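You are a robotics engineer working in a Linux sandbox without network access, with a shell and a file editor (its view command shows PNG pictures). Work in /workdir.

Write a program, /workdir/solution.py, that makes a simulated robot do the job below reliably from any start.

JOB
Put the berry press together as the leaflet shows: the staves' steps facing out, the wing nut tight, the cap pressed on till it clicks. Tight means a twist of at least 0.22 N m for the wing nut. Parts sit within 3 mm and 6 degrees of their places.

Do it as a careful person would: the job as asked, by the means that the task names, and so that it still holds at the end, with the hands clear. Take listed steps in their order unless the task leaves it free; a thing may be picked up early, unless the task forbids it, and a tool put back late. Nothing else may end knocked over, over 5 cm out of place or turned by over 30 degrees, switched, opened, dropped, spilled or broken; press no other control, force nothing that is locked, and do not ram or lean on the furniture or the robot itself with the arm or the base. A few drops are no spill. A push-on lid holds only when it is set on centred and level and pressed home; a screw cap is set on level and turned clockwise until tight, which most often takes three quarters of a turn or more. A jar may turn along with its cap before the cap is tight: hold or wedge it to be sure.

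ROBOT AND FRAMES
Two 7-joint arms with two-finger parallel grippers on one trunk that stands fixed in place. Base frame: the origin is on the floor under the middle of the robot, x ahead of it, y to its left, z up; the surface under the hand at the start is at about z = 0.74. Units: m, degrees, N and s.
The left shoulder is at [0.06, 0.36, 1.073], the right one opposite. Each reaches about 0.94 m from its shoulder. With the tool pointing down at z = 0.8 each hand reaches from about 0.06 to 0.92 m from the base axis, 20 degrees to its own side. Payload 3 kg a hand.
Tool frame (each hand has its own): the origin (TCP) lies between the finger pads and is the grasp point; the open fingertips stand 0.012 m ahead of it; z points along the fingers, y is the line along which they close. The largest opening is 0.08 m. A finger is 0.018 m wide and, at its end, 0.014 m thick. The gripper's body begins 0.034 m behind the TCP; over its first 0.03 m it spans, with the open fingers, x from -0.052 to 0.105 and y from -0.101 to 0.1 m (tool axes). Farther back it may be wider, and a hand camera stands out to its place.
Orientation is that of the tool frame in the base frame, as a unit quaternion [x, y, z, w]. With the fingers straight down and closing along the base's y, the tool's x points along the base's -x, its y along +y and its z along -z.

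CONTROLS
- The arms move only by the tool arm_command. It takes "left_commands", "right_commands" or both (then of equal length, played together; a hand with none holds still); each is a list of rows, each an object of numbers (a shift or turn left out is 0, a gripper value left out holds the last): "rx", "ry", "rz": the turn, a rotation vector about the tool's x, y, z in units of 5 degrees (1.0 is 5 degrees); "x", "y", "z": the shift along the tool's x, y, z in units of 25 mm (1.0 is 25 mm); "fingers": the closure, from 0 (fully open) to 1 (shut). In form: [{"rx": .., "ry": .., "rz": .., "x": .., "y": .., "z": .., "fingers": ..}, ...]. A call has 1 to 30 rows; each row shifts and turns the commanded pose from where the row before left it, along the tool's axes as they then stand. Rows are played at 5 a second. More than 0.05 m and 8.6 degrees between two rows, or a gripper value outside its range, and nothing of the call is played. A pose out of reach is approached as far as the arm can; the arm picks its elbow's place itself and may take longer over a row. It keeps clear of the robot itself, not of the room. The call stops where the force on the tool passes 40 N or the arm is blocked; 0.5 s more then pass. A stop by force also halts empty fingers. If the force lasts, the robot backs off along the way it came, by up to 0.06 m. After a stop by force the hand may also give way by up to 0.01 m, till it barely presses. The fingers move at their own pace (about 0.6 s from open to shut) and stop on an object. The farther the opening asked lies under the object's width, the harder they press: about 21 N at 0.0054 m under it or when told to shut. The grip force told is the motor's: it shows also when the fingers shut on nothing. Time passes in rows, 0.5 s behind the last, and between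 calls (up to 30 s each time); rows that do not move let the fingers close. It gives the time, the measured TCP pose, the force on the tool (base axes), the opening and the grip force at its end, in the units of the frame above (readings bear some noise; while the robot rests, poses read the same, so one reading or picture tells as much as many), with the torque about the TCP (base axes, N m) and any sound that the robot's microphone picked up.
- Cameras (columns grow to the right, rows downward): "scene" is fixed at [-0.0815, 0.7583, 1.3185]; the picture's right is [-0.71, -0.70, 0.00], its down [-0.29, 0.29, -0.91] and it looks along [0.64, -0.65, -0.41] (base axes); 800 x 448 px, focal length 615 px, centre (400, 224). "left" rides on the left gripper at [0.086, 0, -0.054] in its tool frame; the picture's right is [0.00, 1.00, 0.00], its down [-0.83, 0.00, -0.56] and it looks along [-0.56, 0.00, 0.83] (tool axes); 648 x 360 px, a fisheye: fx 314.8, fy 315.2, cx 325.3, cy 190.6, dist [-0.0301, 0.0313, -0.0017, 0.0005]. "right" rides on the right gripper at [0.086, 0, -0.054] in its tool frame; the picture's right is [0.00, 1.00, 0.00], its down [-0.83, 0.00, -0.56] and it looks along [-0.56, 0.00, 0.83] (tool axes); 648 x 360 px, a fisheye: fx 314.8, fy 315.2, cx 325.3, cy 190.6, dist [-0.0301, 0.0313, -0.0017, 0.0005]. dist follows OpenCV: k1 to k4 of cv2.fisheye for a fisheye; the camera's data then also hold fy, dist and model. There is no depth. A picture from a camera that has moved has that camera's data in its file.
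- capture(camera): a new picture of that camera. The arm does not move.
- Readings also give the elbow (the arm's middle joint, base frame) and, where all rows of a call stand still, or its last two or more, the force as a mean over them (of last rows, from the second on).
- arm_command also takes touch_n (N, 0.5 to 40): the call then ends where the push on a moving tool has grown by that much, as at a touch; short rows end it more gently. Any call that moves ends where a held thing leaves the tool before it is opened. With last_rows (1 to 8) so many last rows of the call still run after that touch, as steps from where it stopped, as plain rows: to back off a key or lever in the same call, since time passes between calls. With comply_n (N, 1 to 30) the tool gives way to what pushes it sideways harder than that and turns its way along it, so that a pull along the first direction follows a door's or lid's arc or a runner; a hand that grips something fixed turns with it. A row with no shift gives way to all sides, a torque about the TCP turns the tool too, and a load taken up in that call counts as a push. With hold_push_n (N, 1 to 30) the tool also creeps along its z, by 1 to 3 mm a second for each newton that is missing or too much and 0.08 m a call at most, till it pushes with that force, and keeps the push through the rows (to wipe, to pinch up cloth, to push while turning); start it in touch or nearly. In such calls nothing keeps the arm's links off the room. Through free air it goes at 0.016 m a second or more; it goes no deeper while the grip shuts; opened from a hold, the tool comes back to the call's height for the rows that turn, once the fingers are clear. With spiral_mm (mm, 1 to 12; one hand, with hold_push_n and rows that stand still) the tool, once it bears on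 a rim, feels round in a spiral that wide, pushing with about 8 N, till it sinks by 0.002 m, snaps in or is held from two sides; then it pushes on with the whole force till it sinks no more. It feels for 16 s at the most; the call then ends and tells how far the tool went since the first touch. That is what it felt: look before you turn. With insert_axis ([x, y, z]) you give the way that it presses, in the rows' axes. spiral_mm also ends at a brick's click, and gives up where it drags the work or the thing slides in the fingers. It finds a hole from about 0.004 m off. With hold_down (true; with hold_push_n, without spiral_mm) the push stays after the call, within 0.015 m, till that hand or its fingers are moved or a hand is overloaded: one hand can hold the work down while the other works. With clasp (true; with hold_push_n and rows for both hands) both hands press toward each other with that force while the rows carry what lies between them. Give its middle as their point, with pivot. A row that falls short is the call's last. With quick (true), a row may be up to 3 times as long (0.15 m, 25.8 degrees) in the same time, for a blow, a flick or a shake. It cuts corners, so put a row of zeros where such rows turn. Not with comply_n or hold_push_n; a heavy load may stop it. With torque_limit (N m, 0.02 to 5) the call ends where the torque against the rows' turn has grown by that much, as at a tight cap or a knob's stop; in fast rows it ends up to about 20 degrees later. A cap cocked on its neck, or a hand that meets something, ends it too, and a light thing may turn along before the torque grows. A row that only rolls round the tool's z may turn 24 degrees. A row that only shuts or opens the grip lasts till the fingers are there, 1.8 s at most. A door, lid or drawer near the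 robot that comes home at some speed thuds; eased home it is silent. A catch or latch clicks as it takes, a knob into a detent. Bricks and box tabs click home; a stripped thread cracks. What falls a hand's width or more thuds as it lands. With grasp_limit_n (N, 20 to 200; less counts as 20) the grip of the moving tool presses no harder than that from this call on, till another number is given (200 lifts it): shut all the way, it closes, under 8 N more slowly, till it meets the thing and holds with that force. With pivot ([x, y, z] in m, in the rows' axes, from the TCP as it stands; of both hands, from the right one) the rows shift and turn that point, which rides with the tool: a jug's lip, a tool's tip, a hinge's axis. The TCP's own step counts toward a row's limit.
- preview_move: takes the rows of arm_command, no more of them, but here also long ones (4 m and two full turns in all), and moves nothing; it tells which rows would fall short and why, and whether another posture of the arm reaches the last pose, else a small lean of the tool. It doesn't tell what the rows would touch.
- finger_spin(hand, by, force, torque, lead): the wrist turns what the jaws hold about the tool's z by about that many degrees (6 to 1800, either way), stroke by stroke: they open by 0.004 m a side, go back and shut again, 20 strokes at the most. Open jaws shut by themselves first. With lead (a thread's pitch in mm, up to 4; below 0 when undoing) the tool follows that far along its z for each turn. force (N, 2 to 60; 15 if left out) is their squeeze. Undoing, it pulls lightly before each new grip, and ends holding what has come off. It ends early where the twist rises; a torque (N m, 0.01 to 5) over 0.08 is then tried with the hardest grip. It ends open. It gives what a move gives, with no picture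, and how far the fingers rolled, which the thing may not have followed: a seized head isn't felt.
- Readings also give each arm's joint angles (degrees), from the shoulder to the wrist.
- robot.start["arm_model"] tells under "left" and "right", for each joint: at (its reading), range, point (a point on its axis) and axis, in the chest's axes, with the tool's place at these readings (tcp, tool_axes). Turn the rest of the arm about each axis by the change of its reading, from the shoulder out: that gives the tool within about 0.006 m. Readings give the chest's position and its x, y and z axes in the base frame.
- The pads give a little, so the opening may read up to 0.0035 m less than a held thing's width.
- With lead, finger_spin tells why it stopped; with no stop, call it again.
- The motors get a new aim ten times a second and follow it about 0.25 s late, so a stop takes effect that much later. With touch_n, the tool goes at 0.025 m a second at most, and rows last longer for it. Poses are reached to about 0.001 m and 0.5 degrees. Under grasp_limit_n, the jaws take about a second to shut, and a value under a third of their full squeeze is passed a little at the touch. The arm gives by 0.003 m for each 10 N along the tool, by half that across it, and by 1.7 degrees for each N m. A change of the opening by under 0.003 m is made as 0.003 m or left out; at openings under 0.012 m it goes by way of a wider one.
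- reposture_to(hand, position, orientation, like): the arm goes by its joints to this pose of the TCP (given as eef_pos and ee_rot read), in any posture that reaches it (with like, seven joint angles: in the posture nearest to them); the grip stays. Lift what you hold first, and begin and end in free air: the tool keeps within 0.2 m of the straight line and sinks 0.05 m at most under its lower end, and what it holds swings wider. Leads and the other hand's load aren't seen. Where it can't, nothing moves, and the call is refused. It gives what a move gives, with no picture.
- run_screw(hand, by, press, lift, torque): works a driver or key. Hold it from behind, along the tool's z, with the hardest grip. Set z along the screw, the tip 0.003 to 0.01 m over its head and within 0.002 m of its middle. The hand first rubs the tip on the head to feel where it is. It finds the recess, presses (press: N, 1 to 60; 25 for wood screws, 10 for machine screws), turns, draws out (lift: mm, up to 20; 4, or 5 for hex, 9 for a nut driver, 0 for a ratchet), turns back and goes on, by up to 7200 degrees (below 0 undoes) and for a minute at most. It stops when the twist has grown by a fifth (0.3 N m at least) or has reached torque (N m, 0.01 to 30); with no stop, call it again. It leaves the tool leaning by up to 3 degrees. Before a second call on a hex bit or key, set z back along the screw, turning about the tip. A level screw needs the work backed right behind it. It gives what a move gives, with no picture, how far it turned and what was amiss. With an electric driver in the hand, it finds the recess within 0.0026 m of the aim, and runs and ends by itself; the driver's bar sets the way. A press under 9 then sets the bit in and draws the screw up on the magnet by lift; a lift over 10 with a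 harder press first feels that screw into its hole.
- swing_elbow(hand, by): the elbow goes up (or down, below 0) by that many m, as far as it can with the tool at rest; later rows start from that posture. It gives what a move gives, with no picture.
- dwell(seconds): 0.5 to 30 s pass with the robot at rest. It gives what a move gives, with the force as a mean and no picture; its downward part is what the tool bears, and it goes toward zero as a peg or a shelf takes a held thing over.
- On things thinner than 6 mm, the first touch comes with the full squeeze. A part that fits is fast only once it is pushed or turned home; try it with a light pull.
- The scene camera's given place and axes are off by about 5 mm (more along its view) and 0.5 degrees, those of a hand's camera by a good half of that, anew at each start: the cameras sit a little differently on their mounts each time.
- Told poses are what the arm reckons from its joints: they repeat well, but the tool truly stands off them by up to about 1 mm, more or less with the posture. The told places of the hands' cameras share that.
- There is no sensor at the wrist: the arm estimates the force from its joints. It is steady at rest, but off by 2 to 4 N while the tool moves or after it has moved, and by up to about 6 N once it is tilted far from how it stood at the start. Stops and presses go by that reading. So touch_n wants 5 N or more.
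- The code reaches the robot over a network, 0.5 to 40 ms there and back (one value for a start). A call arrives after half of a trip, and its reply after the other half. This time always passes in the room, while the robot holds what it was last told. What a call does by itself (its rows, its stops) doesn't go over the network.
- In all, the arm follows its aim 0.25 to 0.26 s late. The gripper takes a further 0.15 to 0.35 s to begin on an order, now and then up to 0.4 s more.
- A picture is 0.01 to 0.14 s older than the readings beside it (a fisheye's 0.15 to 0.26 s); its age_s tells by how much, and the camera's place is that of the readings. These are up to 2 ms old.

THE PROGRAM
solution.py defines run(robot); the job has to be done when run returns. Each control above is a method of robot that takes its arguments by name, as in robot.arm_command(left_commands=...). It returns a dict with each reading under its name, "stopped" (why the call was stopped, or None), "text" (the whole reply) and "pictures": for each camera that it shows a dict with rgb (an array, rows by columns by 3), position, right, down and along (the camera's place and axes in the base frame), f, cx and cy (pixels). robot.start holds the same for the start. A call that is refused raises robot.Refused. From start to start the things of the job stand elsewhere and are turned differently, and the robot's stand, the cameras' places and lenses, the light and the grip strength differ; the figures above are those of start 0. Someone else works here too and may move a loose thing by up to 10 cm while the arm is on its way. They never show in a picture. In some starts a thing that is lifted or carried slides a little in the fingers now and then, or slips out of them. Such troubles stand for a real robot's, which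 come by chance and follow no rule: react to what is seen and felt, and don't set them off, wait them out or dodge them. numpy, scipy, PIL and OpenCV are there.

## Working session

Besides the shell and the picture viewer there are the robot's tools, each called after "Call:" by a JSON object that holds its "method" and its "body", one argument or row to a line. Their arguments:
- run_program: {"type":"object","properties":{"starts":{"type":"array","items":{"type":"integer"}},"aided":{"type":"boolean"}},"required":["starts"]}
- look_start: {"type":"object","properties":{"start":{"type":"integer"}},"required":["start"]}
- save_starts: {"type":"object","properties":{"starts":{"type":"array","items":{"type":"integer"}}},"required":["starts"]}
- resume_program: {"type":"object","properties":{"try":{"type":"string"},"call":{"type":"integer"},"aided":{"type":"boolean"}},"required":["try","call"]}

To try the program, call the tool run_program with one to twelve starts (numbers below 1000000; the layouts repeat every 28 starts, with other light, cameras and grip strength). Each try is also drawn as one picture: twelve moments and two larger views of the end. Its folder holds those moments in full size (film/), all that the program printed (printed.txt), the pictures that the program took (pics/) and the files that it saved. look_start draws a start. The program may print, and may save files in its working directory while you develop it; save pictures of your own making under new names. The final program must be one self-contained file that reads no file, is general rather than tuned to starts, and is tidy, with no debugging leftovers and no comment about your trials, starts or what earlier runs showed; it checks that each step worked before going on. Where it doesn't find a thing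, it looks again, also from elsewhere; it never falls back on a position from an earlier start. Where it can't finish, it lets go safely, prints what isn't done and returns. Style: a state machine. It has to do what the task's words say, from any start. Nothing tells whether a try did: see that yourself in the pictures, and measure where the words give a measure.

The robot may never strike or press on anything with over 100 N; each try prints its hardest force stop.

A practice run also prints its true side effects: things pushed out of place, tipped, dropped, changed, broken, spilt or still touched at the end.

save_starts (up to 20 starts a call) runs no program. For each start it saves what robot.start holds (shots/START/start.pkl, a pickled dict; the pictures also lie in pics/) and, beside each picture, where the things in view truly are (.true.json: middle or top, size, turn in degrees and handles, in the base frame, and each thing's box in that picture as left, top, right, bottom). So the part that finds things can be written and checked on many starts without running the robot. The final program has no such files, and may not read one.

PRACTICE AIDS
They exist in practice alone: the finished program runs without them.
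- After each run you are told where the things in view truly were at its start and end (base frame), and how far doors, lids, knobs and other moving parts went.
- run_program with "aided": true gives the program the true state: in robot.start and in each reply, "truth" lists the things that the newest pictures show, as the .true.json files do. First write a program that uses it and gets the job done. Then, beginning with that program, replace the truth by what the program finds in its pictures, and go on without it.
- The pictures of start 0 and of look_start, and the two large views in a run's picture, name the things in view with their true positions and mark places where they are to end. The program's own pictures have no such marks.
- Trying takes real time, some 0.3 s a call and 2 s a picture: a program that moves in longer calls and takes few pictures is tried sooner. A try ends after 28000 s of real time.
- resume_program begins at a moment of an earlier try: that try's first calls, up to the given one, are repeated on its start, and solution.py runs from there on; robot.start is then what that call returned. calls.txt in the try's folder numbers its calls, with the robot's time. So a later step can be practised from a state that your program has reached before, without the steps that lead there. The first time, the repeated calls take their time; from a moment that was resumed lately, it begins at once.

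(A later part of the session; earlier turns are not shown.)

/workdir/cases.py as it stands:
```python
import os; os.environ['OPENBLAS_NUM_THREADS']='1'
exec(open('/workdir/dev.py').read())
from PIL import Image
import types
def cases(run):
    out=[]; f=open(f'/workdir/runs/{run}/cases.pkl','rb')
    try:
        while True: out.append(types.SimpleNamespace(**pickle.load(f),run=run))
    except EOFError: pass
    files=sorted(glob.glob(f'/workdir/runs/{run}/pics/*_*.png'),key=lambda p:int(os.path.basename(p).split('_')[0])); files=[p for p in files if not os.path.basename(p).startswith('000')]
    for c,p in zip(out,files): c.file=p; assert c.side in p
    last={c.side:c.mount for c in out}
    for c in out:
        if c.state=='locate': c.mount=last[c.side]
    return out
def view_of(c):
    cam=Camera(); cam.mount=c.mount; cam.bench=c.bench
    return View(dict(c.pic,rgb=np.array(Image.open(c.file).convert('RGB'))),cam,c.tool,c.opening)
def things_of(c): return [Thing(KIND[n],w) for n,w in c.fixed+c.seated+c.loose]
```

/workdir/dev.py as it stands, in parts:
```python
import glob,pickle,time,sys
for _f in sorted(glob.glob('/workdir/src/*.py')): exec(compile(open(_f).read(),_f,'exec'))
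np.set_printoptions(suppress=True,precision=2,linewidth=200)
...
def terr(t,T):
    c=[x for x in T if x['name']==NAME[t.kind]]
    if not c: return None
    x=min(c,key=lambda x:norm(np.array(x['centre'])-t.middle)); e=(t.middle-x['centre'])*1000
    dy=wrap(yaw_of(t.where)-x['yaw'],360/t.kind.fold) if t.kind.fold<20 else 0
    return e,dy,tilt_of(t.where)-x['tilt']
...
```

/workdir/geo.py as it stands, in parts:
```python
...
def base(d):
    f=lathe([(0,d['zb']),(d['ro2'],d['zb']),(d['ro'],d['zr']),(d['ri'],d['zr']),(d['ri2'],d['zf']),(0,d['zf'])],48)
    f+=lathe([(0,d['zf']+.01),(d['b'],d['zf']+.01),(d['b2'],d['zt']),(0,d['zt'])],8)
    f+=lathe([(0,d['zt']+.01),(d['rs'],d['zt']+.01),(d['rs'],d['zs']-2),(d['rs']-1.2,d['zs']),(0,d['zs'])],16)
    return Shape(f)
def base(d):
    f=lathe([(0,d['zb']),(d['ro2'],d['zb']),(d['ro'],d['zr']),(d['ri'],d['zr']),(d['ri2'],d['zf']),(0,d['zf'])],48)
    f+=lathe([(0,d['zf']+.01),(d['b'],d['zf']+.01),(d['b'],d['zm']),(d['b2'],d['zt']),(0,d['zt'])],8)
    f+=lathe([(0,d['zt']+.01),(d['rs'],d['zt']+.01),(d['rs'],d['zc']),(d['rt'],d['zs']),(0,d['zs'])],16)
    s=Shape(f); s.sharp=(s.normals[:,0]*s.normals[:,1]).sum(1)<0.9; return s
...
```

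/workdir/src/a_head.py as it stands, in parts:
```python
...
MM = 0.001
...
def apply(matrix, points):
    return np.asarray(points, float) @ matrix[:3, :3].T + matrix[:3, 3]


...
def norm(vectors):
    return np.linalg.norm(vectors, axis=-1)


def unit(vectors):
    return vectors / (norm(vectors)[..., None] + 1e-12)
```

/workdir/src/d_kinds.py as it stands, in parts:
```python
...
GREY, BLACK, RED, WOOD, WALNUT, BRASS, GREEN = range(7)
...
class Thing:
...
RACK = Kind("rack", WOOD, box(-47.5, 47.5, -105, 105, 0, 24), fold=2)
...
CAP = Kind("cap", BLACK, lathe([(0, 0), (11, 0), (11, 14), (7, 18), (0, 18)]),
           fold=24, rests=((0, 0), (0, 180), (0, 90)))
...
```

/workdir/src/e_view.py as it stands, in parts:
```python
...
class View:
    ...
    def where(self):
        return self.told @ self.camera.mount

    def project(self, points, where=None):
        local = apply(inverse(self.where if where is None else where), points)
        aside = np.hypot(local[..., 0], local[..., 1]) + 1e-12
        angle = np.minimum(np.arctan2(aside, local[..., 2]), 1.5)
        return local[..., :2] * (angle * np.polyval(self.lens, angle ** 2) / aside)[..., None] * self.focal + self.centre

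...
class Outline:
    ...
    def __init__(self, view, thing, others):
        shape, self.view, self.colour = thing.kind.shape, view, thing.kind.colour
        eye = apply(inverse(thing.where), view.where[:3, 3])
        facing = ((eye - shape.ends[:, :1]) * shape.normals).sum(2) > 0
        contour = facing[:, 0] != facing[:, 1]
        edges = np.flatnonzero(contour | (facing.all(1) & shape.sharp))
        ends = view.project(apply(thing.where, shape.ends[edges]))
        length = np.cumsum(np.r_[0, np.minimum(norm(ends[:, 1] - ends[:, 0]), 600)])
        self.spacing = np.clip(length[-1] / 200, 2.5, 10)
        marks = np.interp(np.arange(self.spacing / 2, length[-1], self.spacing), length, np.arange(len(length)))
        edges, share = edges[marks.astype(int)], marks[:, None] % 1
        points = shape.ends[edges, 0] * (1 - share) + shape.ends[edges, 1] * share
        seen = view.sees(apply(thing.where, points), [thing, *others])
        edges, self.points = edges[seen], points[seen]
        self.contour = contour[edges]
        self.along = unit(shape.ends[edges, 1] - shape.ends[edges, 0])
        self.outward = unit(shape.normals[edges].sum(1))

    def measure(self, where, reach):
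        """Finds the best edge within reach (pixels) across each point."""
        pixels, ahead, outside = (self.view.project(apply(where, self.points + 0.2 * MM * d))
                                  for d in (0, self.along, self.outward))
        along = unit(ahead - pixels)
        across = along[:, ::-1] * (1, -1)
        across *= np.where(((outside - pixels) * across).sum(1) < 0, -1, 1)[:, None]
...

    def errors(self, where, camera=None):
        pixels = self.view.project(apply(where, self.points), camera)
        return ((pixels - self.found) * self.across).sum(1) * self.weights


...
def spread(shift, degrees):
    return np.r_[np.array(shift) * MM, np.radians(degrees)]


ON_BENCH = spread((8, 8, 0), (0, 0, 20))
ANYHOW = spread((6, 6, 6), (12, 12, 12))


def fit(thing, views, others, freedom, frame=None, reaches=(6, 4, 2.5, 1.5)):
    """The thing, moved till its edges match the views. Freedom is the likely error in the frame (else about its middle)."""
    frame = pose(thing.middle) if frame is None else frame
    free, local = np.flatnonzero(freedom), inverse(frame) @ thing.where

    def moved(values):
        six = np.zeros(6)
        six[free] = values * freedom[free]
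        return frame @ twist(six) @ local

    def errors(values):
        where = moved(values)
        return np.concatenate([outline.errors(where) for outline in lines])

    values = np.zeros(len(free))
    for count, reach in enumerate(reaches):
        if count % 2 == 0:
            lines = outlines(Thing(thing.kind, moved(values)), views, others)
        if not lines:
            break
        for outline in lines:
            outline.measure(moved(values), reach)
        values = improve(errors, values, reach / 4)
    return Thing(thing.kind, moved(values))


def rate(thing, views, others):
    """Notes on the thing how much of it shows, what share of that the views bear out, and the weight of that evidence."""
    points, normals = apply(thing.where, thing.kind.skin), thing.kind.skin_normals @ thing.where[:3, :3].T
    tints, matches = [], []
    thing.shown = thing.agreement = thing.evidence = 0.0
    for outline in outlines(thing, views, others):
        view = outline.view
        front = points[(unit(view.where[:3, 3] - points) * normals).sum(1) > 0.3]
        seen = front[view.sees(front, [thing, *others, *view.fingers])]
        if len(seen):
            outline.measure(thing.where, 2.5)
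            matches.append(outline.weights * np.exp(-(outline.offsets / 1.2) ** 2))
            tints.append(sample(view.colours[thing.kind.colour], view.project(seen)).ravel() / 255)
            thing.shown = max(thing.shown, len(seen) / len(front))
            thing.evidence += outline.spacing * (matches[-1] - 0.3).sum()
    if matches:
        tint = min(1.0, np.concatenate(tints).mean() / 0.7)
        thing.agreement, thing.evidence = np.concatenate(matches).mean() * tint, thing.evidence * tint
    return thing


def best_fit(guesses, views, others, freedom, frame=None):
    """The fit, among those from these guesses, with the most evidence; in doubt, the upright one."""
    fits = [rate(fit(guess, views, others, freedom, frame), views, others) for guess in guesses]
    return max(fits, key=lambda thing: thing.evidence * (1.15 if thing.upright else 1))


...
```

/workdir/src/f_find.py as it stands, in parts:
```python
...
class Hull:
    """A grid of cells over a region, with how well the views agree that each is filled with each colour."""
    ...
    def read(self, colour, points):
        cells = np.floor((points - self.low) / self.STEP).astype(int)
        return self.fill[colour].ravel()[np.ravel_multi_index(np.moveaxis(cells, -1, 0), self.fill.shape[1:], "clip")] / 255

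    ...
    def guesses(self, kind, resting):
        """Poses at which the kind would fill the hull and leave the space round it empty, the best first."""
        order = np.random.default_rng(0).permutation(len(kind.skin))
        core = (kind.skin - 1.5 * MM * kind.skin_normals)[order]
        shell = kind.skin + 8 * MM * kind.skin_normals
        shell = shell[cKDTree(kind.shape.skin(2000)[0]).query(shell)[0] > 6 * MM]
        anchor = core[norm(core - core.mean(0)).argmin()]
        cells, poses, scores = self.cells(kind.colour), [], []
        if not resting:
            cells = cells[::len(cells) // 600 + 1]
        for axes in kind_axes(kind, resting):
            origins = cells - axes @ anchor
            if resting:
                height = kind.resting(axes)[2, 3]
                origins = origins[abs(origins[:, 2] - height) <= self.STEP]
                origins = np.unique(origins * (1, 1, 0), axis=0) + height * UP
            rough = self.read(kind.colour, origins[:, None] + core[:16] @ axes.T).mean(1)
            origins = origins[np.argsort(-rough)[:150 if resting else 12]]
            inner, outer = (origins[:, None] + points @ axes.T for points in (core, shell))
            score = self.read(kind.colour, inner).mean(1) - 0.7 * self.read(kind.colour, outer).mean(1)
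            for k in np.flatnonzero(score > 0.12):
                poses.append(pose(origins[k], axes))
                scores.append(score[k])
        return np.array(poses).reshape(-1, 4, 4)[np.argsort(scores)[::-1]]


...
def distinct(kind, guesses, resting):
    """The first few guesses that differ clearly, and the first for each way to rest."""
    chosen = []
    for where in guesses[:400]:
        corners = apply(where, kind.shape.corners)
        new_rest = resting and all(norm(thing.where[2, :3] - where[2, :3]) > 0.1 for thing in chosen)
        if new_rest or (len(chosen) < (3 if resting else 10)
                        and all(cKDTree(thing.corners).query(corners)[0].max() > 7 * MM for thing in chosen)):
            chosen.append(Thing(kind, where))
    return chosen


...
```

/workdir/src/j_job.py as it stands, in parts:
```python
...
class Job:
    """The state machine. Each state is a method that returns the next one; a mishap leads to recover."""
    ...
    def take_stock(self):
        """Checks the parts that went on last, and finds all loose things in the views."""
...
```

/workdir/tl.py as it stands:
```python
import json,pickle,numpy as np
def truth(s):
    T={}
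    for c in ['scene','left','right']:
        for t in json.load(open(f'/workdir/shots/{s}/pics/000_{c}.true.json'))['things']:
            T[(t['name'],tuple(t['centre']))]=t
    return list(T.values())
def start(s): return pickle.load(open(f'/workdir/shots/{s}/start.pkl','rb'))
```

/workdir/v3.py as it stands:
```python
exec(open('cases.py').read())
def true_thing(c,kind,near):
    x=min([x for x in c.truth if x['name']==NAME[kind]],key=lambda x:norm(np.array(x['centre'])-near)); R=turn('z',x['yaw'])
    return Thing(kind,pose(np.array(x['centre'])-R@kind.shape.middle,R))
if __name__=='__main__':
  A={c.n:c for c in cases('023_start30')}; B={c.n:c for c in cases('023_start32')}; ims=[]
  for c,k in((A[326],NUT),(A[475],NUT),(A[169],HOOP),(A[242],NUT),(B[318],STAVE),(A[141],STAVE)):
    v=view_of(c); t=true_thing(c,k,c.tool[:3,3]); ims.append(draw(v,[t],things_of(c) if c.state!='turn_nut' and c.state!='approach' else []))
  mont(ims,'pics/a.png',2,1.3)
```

View /workdir/pics/a.png

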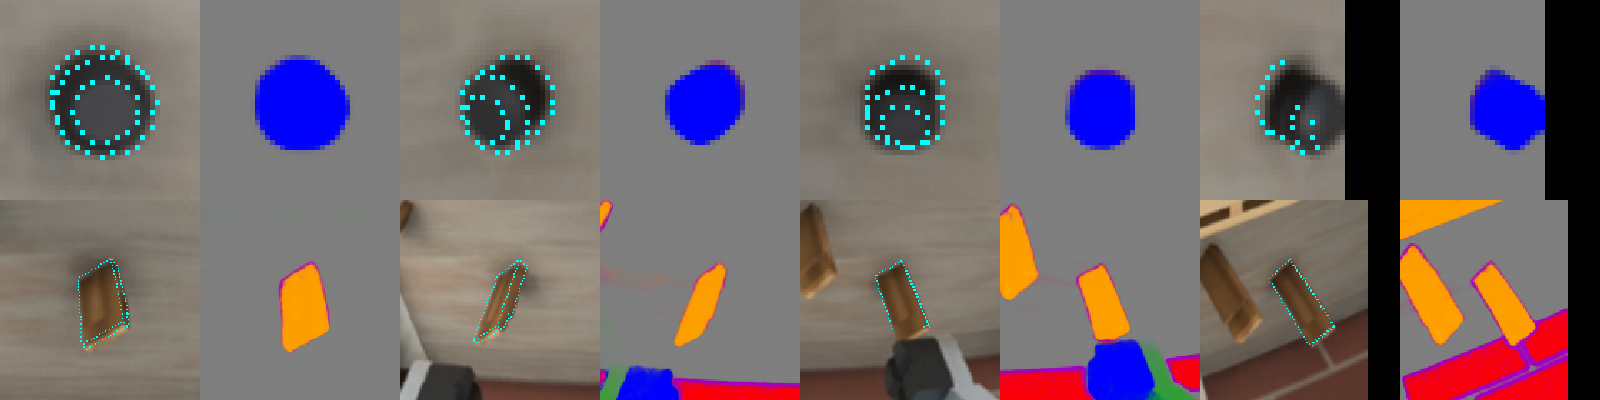

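```bash
cd /workdir; python - <<'E'
def sub(p,*pairs):
    p='/workdir/src/'+p; s=open(p).read()
    for a,b in pairs:
        assert s.count(a)==1,(p,a,s.count(a)); s=s.replace(a,b)
    open(p,'w').write(s)
sub('e_view.py',
('''        self.outward = unit(shape.normals[edges].sum(1))

    def measure(self, where, reach):
        """Finds the best edge within reach (pixels) across each point."""
''','''        self.outward = unit(shape.normals[edges].sum(1))
        self.per_mm = view.focal[0] * MM / norm(self.points - eye)
        self.zoom = max(1.0, np.median(self.per_mm) / 1.6) if seen.any() else 1.0

    def measure(self, where, reach):
        """Finds the best edge within reach (pixels; more of them in a close view) across each point."""
        reach = np.round(2 * reach * self.zoom) / 2
'''),
('''    def errors(self, where, camera=None):
        pixels = self.view.project(apply(where, self.points), camera)
        return ((pixels - self.found) * self.across).sum(1) * self.weights
''','''    def errors(self, where, camera=None, swell=0.0):
        """How far each point lies from its edge. Swell (mm) allows for rounded edges and blur, which alter sizes."""
        pixels = self.view.project(apply(where, self.points), camera)
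        misses = ((pixels - self.found) * self.across).sum(1) + swell * self.per_mm * self.contour
        return misses * self.weights / self.zoom
'''),
("six[free] = values * freedom[free]","six[free] = values[1:] * freedom[free]"),
("[outline.errors(where) for outline in lines]","[outline.errors(where, swell=0.4 * values[0]) for outline in lines]"),
("values = np.zeros(len(free))","values = np.zeros(1 + len(free))"),
("np.exp(-(outline.offsets / 1.2) ** 2)","np.exp(-(outline.offsets / 1.2 / outline.zoom) ** 2)"),
("def best_fit(guesses, views, others, freedom, frame=None):","def best_fit(guesses, views, others, freedom, frame=None, reaches=REACHES):"),
("fit(guess, views, others, freedom, frame), views","fit(guess, views, others, freedom, frame, reaches), views"),
("frame=None, reaches=(6, 4, 2.5, 1.5)):","frame=None, reaches=REACHES):"),
("ANYHOW = spread((6, 6, 6), (12, 12, 12))\n","ANYHOW = spread((6, 6, 6), (12, 12, 12))\nREACHES = (6, 4, 2.5, 1.5)\n"))
sub('f_find.py',
('''            rough = self.read(kind.colour, origins[:, None] + core[:16] @ axes.T).mean(1)
            origins = origins[np.argsort(-rough)[:150 if resting else 12]]
            inner, outer = (origins[:, None] + points @ axes.T for points in (core, shell))
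            score = self.read(kind.colour, inner).mean(1) - 0.7 * self.read(kind.colour, outer).mean(1)
''','''            origins = origins[np.argsort(-scores_at(origins, axes, 16))[:150 if resting else 12]]
            score = scores_at(origins, axes)
'''),
('''        shell = kind.skin + 8 * MM * kind.skin_normals
''','''        shell = (kind.skin + 8 * MM * kind.skin_normals)[order]
'''),
('''        cells, poses, scores = self.cells(kind.colour), [], []
''','''
        def scores_at(origins, axes, count=None):
            inner, outer = (origins[:, None] + points[:count] @ axes.T for points in (core, shell))
            return self.read(kind.colour, inner).mean(1) - 0.7 * self.read(kind.colour, outer).mean(1)

        cells, poses, scores = self.cells(kind.colour), [], []
'''),
("(3 if resting else 10)","(5 if resting else 10)"))
E
cat > t10.py <<'E'
exec(open('v3.py').read().split("if __name__")[0])
import tl
def stock(C,V):
    T=list({(x['name'],tuple(x['centre'])):x for c in C for x in c.truth}.values()); return T
for run_ in sys.argv[1:]:
    A=cases(run_); C=[c for c in A if c.state=='locate']; V=[view_of(c) for c in C]; T=stock(C,V); t0=time.time()
    J=Job(types.SimpleNamespace(start=tl.start(0))); J.fixed=[Thing(KIND[n],w) for n,w in A[-1].fixed]; J.base=J.fixed[0]; J.views=V
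    try: J.take_stock()
    except Mishap as m: print(m)
    out=[]
    for f in J.loose:
        if f.kind is RACK: continue
        e,dy,dt=terr(f,T); out.append(f'{f.agreement:.2f}'+(f' {f.kind.name}!e{e} y{dy:.0f} t{dt:.0f}' if norm(e)>3 or abs(dy)>3 or abs(dt)>3 else ''))
    print(run_,' '.join(out),round(time.time()-t0))
E
python t10.py 023_start30 023_start32
```

```text
023_start30 0.58 0.84 0.64 0.76 0.61 0.72 0.66 0.72 0.59 0.67 0.64 0.70 0.76 0.66 0.74 0.70 16
not seen: cap
023_start32 0.59 0.83 0.65 0.66 0.77 0.62 0.66 0.68 0.67 0.65 0.79 0.75 0.67 0.68 0.78 31
```

```bash
cd /workdir; cat > v5.py <<'E'
exec(open('v3.py').read().split("if __name__")[0])
A=cases('023_start32'); C=[c for c in A if c.state=='locate']; V=[view_of(c) for c in C]; fixed=[Thing(KIND[n],w) for n,w in A[-1].fixed]; base=fixed[0]
H=Hull(V,fixed,*(base.where[:3,3]+((-0.47,-0.72,0),(0.39,0.72,.1))))
G=H.guesses(CAP,True); print(len(G)); M=G[:,:3,3]; d=norm(M[:,:2]-(.702,-.444)); print(np.flatnonzero(d<.02)[:10], (M[:12]*1000).round())
c=H.cells(BLACK); print(len(c),(norm(c[:,:2]-(.702,-.444))<.02).sum())
im=H.fill[BLACK].max(2); Image.fromarray(im[::-1,::-1]).resize((im.shape[1]*3,im.shape[0]*3),0).save('pics/a.png')
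E
python v5.py
```

```text
3900
[  49  482  513  548  573  655  667  722 1062 1086] [[ 211.  -26.  751.]
 [ 211. -258.  751.]
 [ 211. -166.  751.]
 [ 211.  118.  751.]
 [ 211.  -30.  751.]
 [ 211.  122.  751.]
 [ 211.    6.  751.]
 [ 211. -102.  751.]
 [ 211.  114.  751.]
 [ 211.  -58.  751.]
 [ 211.  -22.  751.]
 [ 211.   62.  751.]]
60785 72
```

View /workdir/pics/a.png

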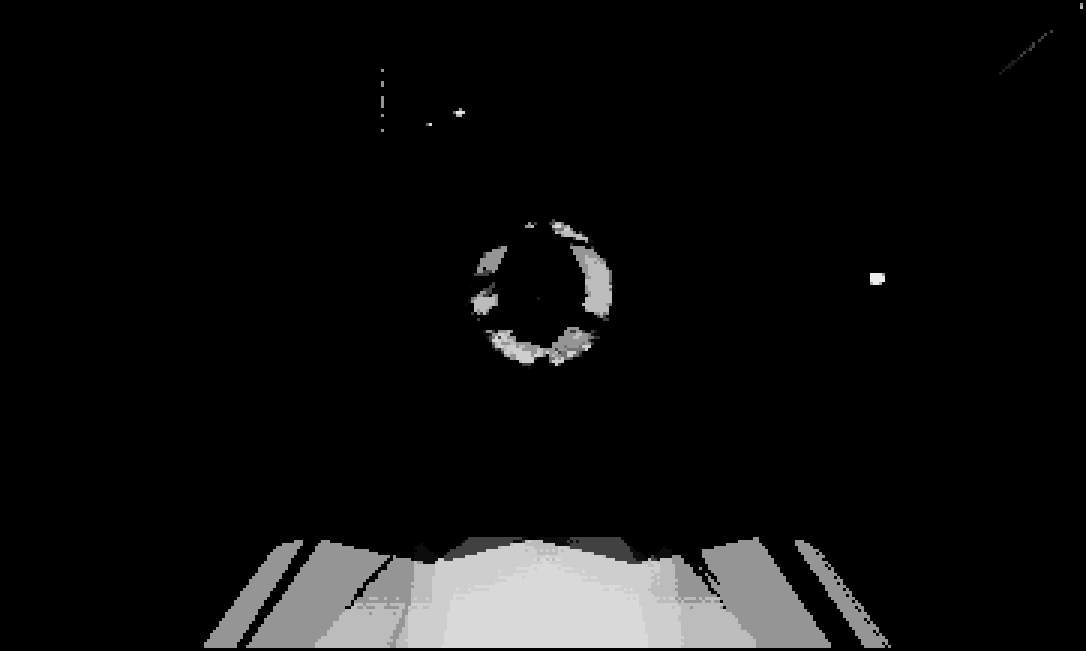

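```bash
cd /workdir; ls; wc -l src/*; cat build.sh; cat src/a_*.py src/b_*.py src/c_*.py
```

```text
__pycache__
build.sh
cal30.pkl
camlib.py
cases.py
col.pkl
col1.py
dev.py
devwrap.py
ex.py
ex2.py
g1.py
g2.py
geo.py
m1.py
m2.py
m3.py
m4.py
m5.pkl
m5b.pkl
m5c.pkl
mont.py
nut_exp.py
o1.txt
o2.txt
pics
rec.py
replay.py
runs
shots
solution.py
src
start0
t1.py
t10.py
t2.py
t3.py
t4.py
t5.py
t6.py
t7.py
t8.py
t9.py
tl.py
v1.py
v2.py
v3.py
v4.py
v5.py
world30.pkl
world32.pkl
world34.pkl
world36.pkl
world38.pkl
world40.pkl
world42.pkl
world44.pkl
world49.pkl
world50.pkl
world52.pkl
world55.pkl
   88 src/a_head.py
   98 src/b_shape.py
  111 src/c_chain.py
  100 src/d_kinds.py
  253 src/e_view.py
  156 src/f_find.py
  113 src/g_room.py
  215 src/h_plan.py
  116 src/i_arm.py
  453 src/j_job.py
 1703 total
#!/bin/bash
# usage: build.sh [dev]
cd /workdir
if [ "$1" = dev ]; then (echo 'import os; os.environ["OPENBLAS_NUM_THREADS"]="1"'; for f in src/*.py; do cat $f; echo; done; cat devwrap.py) > solution.py
else for f in src/*.py; do cat $f; [ $f != src/j_job.py ] && echo; done > solution.py; fi
python -c "import ast;ast.parse(open('/workdir/solution.py').read())"
"""Puts the berry press together as its leaflet shows.

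The hand cameras are calibrated on the press's base, and every part is found by fitting its shape to the pictures.
A state machine takes the parts in the leaflet's order: find, pick, carry, fit, check.
"""
import itertools
import re

import cv2
import numpy as np
from scipy import ndimage
from scipy.spatial import cKDTree
from scipy.spatial.transform import Rotation

MM = 0.001
TABLE_Z = 0.74
UP = np.array([0.0, 0.0, 1.0])


# ---------------------------------------------------------------- poses (4 x 4 matrices)

def turn(axis, degrees):
    return Rotation.from_euler(axis, degrees, degrees=True).as_matrix()


def pose(position=(0, 0, 0), axes=None):
    matrix = np.eye(4)
    matrix[:3, 3] = position
    if axes is not None:
        matrix[:3, :3] = axes
    return matrix


def flat_pose(x, y, z, yaw=0.0):
    return pose((x, y, z), turn("z", yaw))


def twist(six):
    """The pose for a shift (m) and a rotation vector (rad)."""
    return pose(six[:3], Rotation.from_rotvec(six[3:]).as_matrix())


def inverse(matrix):
    axes = matrix[:3, :3].T
    return pose(-axes @ matrix[:3, 3], axes)


def apply(matrix, points):
    return np.asarray(points, float) @ matrix[:3, :3].T + matrix[:3, 3]


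def shifted(matrix, shift):
    return pose(matrix[:3, 3] + shift, matrix[:3, :3])


def raised(matrices, rise):
    matrices = matrices.copy()
    matrices[..., 2, 3] += rise
    return matrices


def heading(degrees):
    return turn("z", degrees)[:, 0]


def yaw_of(matrix):
    return float(np.degrees(np.arctan2(matrix[1, 0], matrix[0, 0])))


def tilt_of(matrix):
    return float(np.degrees(np.arccos(np.clip(matrix[2, 2], -1, 1))))


def angle_between(a, b):
    return float(np.degrees(np.arccos(np.clip((np.trace(a[:3, :3].T @ b[:3, :3]) - 1) / 2, -1, 1))))


def wrap(degrees, period=360.0):
    return (degrees + period / 2) % period - period / 2


def norm(vectors):
    return np.linalg.norm(vectors, axis=-1)


def unit(vectors):
    return vectors / (norm(vectors)[..., None] + 1e-12)


# ---------------------------------------------------------------- shapes (built in mm, kept in m)

def lathe(profile, sides=24):
    """The faces of a solid of revolution. The profile (apothem, z) runs counter-clockwise; a flat side faces +x."""
    angles = (np.arange(sides) + 0.5) * 2 * np.pi / sides
    stretch = 1 / np.cos(np.pi / sides) if sides <= 8 else 2 / (1 + np.cos(np.pi / sides))
    rim = np.stack([np.cos(angles), np.sin(angles), 0 * angles], 1) * stretch
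    rings = [rim * r + UP * z for r, z in profile]
    faces = []
    for (r0, _), (r1, _), low, high in zip(profile, profile[1:] + profile[:1], rings, rings[1:] + rings[:1]):
        if r0 and r1:
            faces += [np.array([low[k - 1], low[k], high[k], high[k - 1]]) for k in range(sides)]
        elif r0 or r1:
            faces.append(low if r0 else high[::-1])
    return faces


def prism(outline, y0, y1):
    """The faces of an outline (x, z; counter-clockwise, star-shaped from its first corner) drawn out along y."""
    front, back = (np.array([(x, y, z) for x, z in outline], float) for y in (y0, y1))
    sides = [np.array([front[k], front[k - 1], back[k - 1], back[k]]) for k in range(len(outline))]
    return sides + [front, back[::-1]]


def box(x0, x1, y0, y1, z0, z1):
    return prism([(x0, z0), (x1, z0), (x1, z1), (x0, z1)], y0, y1)


def turned(faces, *yaws):
    return [face @ turn("z", yaw).T for yaw in yaws for face in faces]


class Shape:
    """A solid as flat faces, with its edges and the two face normals at each."""

    def __init__(self, faces):
        faces = [face * MM for face in faces]
        self.triangles = np.array([(f[0], f[k], f[k + 1]) for f in faces for k in range(1, len(f) - 1)])
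        self.corners = np.unique(np.round(np.concatenate(faces), 6), axis=0)
        open_edges, ends, normals = {}, [], []
        for face in faces:
            normal = np.cross(face, np.roll(face, -1, 0)).sum(0)
            normal = normal / norm(normal)
            keys = [tuple(np.round(corner, 7)) for corner in face]
            for k in range(len(face)):
                other = open_edges.pop((keys[k], keys[k - 1]), None)
                if other is None:
                    open_edges[keys[k - 1], keys[k]] = normal
                elif normal @ other < 0.9999:
                    ends.append((face[k - 1], face[k]))
                    normals.append((normal, other))
        self.ends, self.normals = np.array(ends), np.array(normals)
        self.sharp = (self.normals[:, 0] * self.normals[:, 1]).sum(1) < 0.85
        self.middle = (self.corners.min(0) + self.corners.max(0)) / 2
        self.radius = norm(self.corners - self.middle).max()
        a, b, c = self.triangles.transpose(1, 0, 2)
        self.area = norm(np.cross(b - a, c - a)).sum() / 2

    def skin(self, count):
        """Points spread evenly over the surface, and the normal at each."""
        a, b, c = self.triangles.transpose(1, 0, 2)
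        normals = np.cross(b - a, c - a)
        areas = np.cumsum(norm(normals))
        k = np.searchsorted(areas, (np.arange(count) + 0.5) / count * areas[-1])
        shares = np.random.default_rng(0).dirichlet((1, 1, 1), count)
        return (shares[:, :, None] * self.triangles[k]).sum(1), normals[k] / norm(normals[k])[:, None]

    def cloud(self, spacing):
        """Points that cover the surface and, more densely, the sharp edges."""
        points = self.skin(int(6 * self.area / spacing ** 2))[0]
        points = points[np.unique(np.round(points / spacing), axis=0, return_index=True)[1]]
        edges = [np.linspace(a, b, int(2 * norm(b - a) / spacing) + 2) for a, b in self.ends[self.sharp]]
        return np.unique(np.round(np.concatenate([points, *edges]), 5), axis=0)

    def hit(self, origin, rays):
        """How far along each ray (in its own lengths) this solid is met; inf where it isn't."""
        reach = np.full(len(rays), np.inf)
        to_middle = self.middle - origin
        near = np.flatnonzero(norm(np.cross(unit(rays), to_middle)) < self.radius)
        if len(near):
            a, b, c = (self.triangles - origin).transpose(1, 0, 2)
            volume = (a * np.cross(b, c)).sum(1)
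            a, b, c, volume = (v[volume < 0] for v in (a, b, c, volume))
            u, v, w = (rays[near] @ np.cross(p, q).T for p, q in ((a, b), (b, c), (c, a)))
            inside = (u <= 0) & (v <= 0) & (w <= 0)
            reach[near] = np.where(inside, volume / np.minimum(u + v + w, -1e-30), np.inf).min(1, initial=np.inf)
        return reach


def first_hit(things, origin, rays):
    """How far along each ray the nearest of the things is met."""
    reach = np.full(len(rays), np.inf)
    for thing in things:
        local = inverse(thing.where)
        reach = np.minimum(reach, thing.kind.shape.hit(apply(local, origin), rays @ local[:3, :3].T))
    return reach



# ---------------------------------------------------------------- arm kinematics

DOWN = np.diag([-1.0, 1.0, -1.0])
HOME_JOINTS = np.array([0.0, 10.0, 0.0, 105.0, 0.0, 65.0, 0.0])


def tool_axes(yaw, lean=0.0):
    """Fingers down, the camera on the side away from the yaw's direction. A lean above 0 raises the camera."""
    return turn("z", yaw) @ turn("y", lean) @ DOWN


def spin_between(start, ends):
    """The turn about the vertical (degrees) in the way from one pose to others."""
    change = ends[..., :3, :3] @ start[:3, :3].T
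    return np.degrees(np.arctan2(change[..., 1, 0] - change[..., 0, 1], change[..., 0, 0] + change[..., 1, 1]))


def path_between(start, end, winding=0, count=None, step=0.045, degrees=8.0):
    """Poses on the straight way to the end; winding adds whole turns about the vertical."""
    spin = spin_between(start, end) + 360 * winding
    rest = Rotation.from_matrix(turn("z", -spin) @ end[:3, :3] @ start[:3, :3].T).as_rotvec()
    if count is None:
        angle = np.hypot(spin, np.degrees(norm(rest)))
        count = int(np.ceil(max(1, norm(end[:3, 3] - start[:3, 3]) / step, angle / degrees)))
    share = np.arange(1, count + 1)[:, None] / count
    poses = np.tile(np.eye(4), (count, 1, 1))
    poses[:, :3, 3] = start[:3, 3] + share * (end[:3, 3] - start[:3, 3])
    poses[:, :3, :3] = turn("z", share * spin) @ Rotation.from_rotvec(share * rest).as_matrix() @ start[:3, :3]
    return poses


def rolling(start, end, first_yaw, last_yaw, pace):
    """Poses of the upright tool from one point and yaw to another, at so many degrees each."""
    count = int(abs(last_yaw - first_yaw) / pace) + 2
    return [pose(point, tool_axes(yaw)) for point, yaw in zip(np.linspace(start, end, count), np.linspace(first_yaw, last_yaw, count))]


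class Chain:
    """One arm's joints. All methods take whole batches of postures (degrees)."""

    def __init__(self, model, chest):
        self.at, self.limits = np.array(model["at"]), np.array(model["range"])
        self.points = apply(chest, model["point"])
        self.axes = unit(np.array(model["axis"])) @ chest[:3, :3].T
        self.tool = chest @ pose(model["tcp"], Rotation.from_matrix(np.transpose(model["tool_axes"])).as_matrix())
        self.skews = np.cross(np.eye(3), self.axes[:, None])
        self.shoulder = self.points[0]

    def forward(self, joints):
        """The tool's poses, and each joint's point and axis."""
        angles = np.radians(joints - self.at)[:, :, None, None]
        turns = np.eye(3) + np.sin(angles) * self.skews + (1 - np.cos(angles)) * (self.skews @ self.skews)
        carried = np.tile(np.eye(4), (len(joints), 1, 1))
        points, axes = np.empty((2, len(joints), 7, 3))
        for k in range(7):
            rotation = carried[:, :3, :3]
            points[:, k], axes[:, k] = rotation @ self.points[k] + carried[:, :3, 3], rotation @ self.axes[k]
            carried[:, :3, :3] = rotation @ turns[:, k]
            carried[:, :3, 3] = points[:, k] - carried[:, :3, :3] @ self.points[k]
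        return carried @ self.tool, points, axes

    def step(self, joints, targets, pull=None):
        """The least change of the joints toward the targets, which is how the arm itself follows its aim."""
        tools, points, axes = self.forward(joints)
        jacobian = np.concatenate([np.cross(axes, tools[:, None, :3, 3] - points), 0.3 * axes], 2)
        turning = Rotation.from_matrix(targets[:, :3, :3] @ tools[:, :3, :3].transpose(0, 2, 1)).as_rotvec()
        error = np.concatenate([targets[:, :3, 3] - tools[:, :3, 3], 0.3 * turning], 1)
        solver = jacobian @ np.linalg.inv(jacobian.transpose(0, 2, 1) @ jacobian + 1e-5 * np.eye(6))
        change = np.degrees((solver @ error[:, :, None])[:, :, 0])
        if pull is not None:
            change += pull - (solver @ jacobian.transpose(0, 2, 1) @ pull[:, :, None])[:, :, 0]
        change *= np.minimum(1, 20 / (abs(change).max(1, keepdims=True) + 1e-9))
        return joints + change, norm(error)

    def follow(self, joints, paths):
        """The postures along each path, and by how much each misses its pose."""
        postures, misses = [], []
        for targets in paths.transpose(1, 0, 2, 3):
            for _ in range(3):
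                joints, miss = self.step(joints, targets)
            postures.append(joints)
            misses.append(miss)
        return np.stack(postures, 1), np.stack(misses, 1)

    def reach(self, targets):
        """For each target, the posture with the elbow up, and by how much it misses."""
        tools, _, axes = self.forward(HOME_JOINTS[None])
        joints = np.tile(HOME_JOINTS, (len(targets), 1))
        joints[:, 6] += np.sign(axes[0, 6, 2]) * spin_between(tools[0], targets)
        for _ in range(14):
            joints, miss = self.step(joints, targets, -0.4 * joints * (np.arange(7) == 2))
        middle = self.limits[6].mean()
        joints[:, 6] = middle + wrap(joints[:, 6] - middle)
        return joints, miss

    def slack(self, joints):
        """How many degrees each posture keeps from the joints' limits and from a stretched elbow."""
        low, high = self.limits[:, 0] + (5, 5, 5, 28, 5, 10, 18), self.limits[:, 1] - (5, 5, 5, 3, 5, 10, 18)
        return np.minimum(joints - low, high - joints).min(-1)

    def strain(self, targets):
        """How awkward each pose is to reach; inf where it can't be."""
        joints, miss = self.reach(targets)
        slack, tilt = self.slack(joints), np.degrees(np.arccos(np.clip(-targets[:, 2, 2], -1, 1)))
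        cost = (np.maximum(0, 22 - slack) / 12) ** 2 + tilt / 30 + (tilt / 40) ** 2 + (joints[:, 2] / 40) ** 2
        cost += ((joints[:, 6] - self.limits[6].mean()) / 200) ** 2 + 0.5 * (abs(joints[:, 5]) < 15)
        own_side = targets[:, 1, 3] * np.sign(self.shoulder[1]) > -0.2
        return np.where((miss < MM) & (slack > 2) & own_side, cost, np.inf)
```

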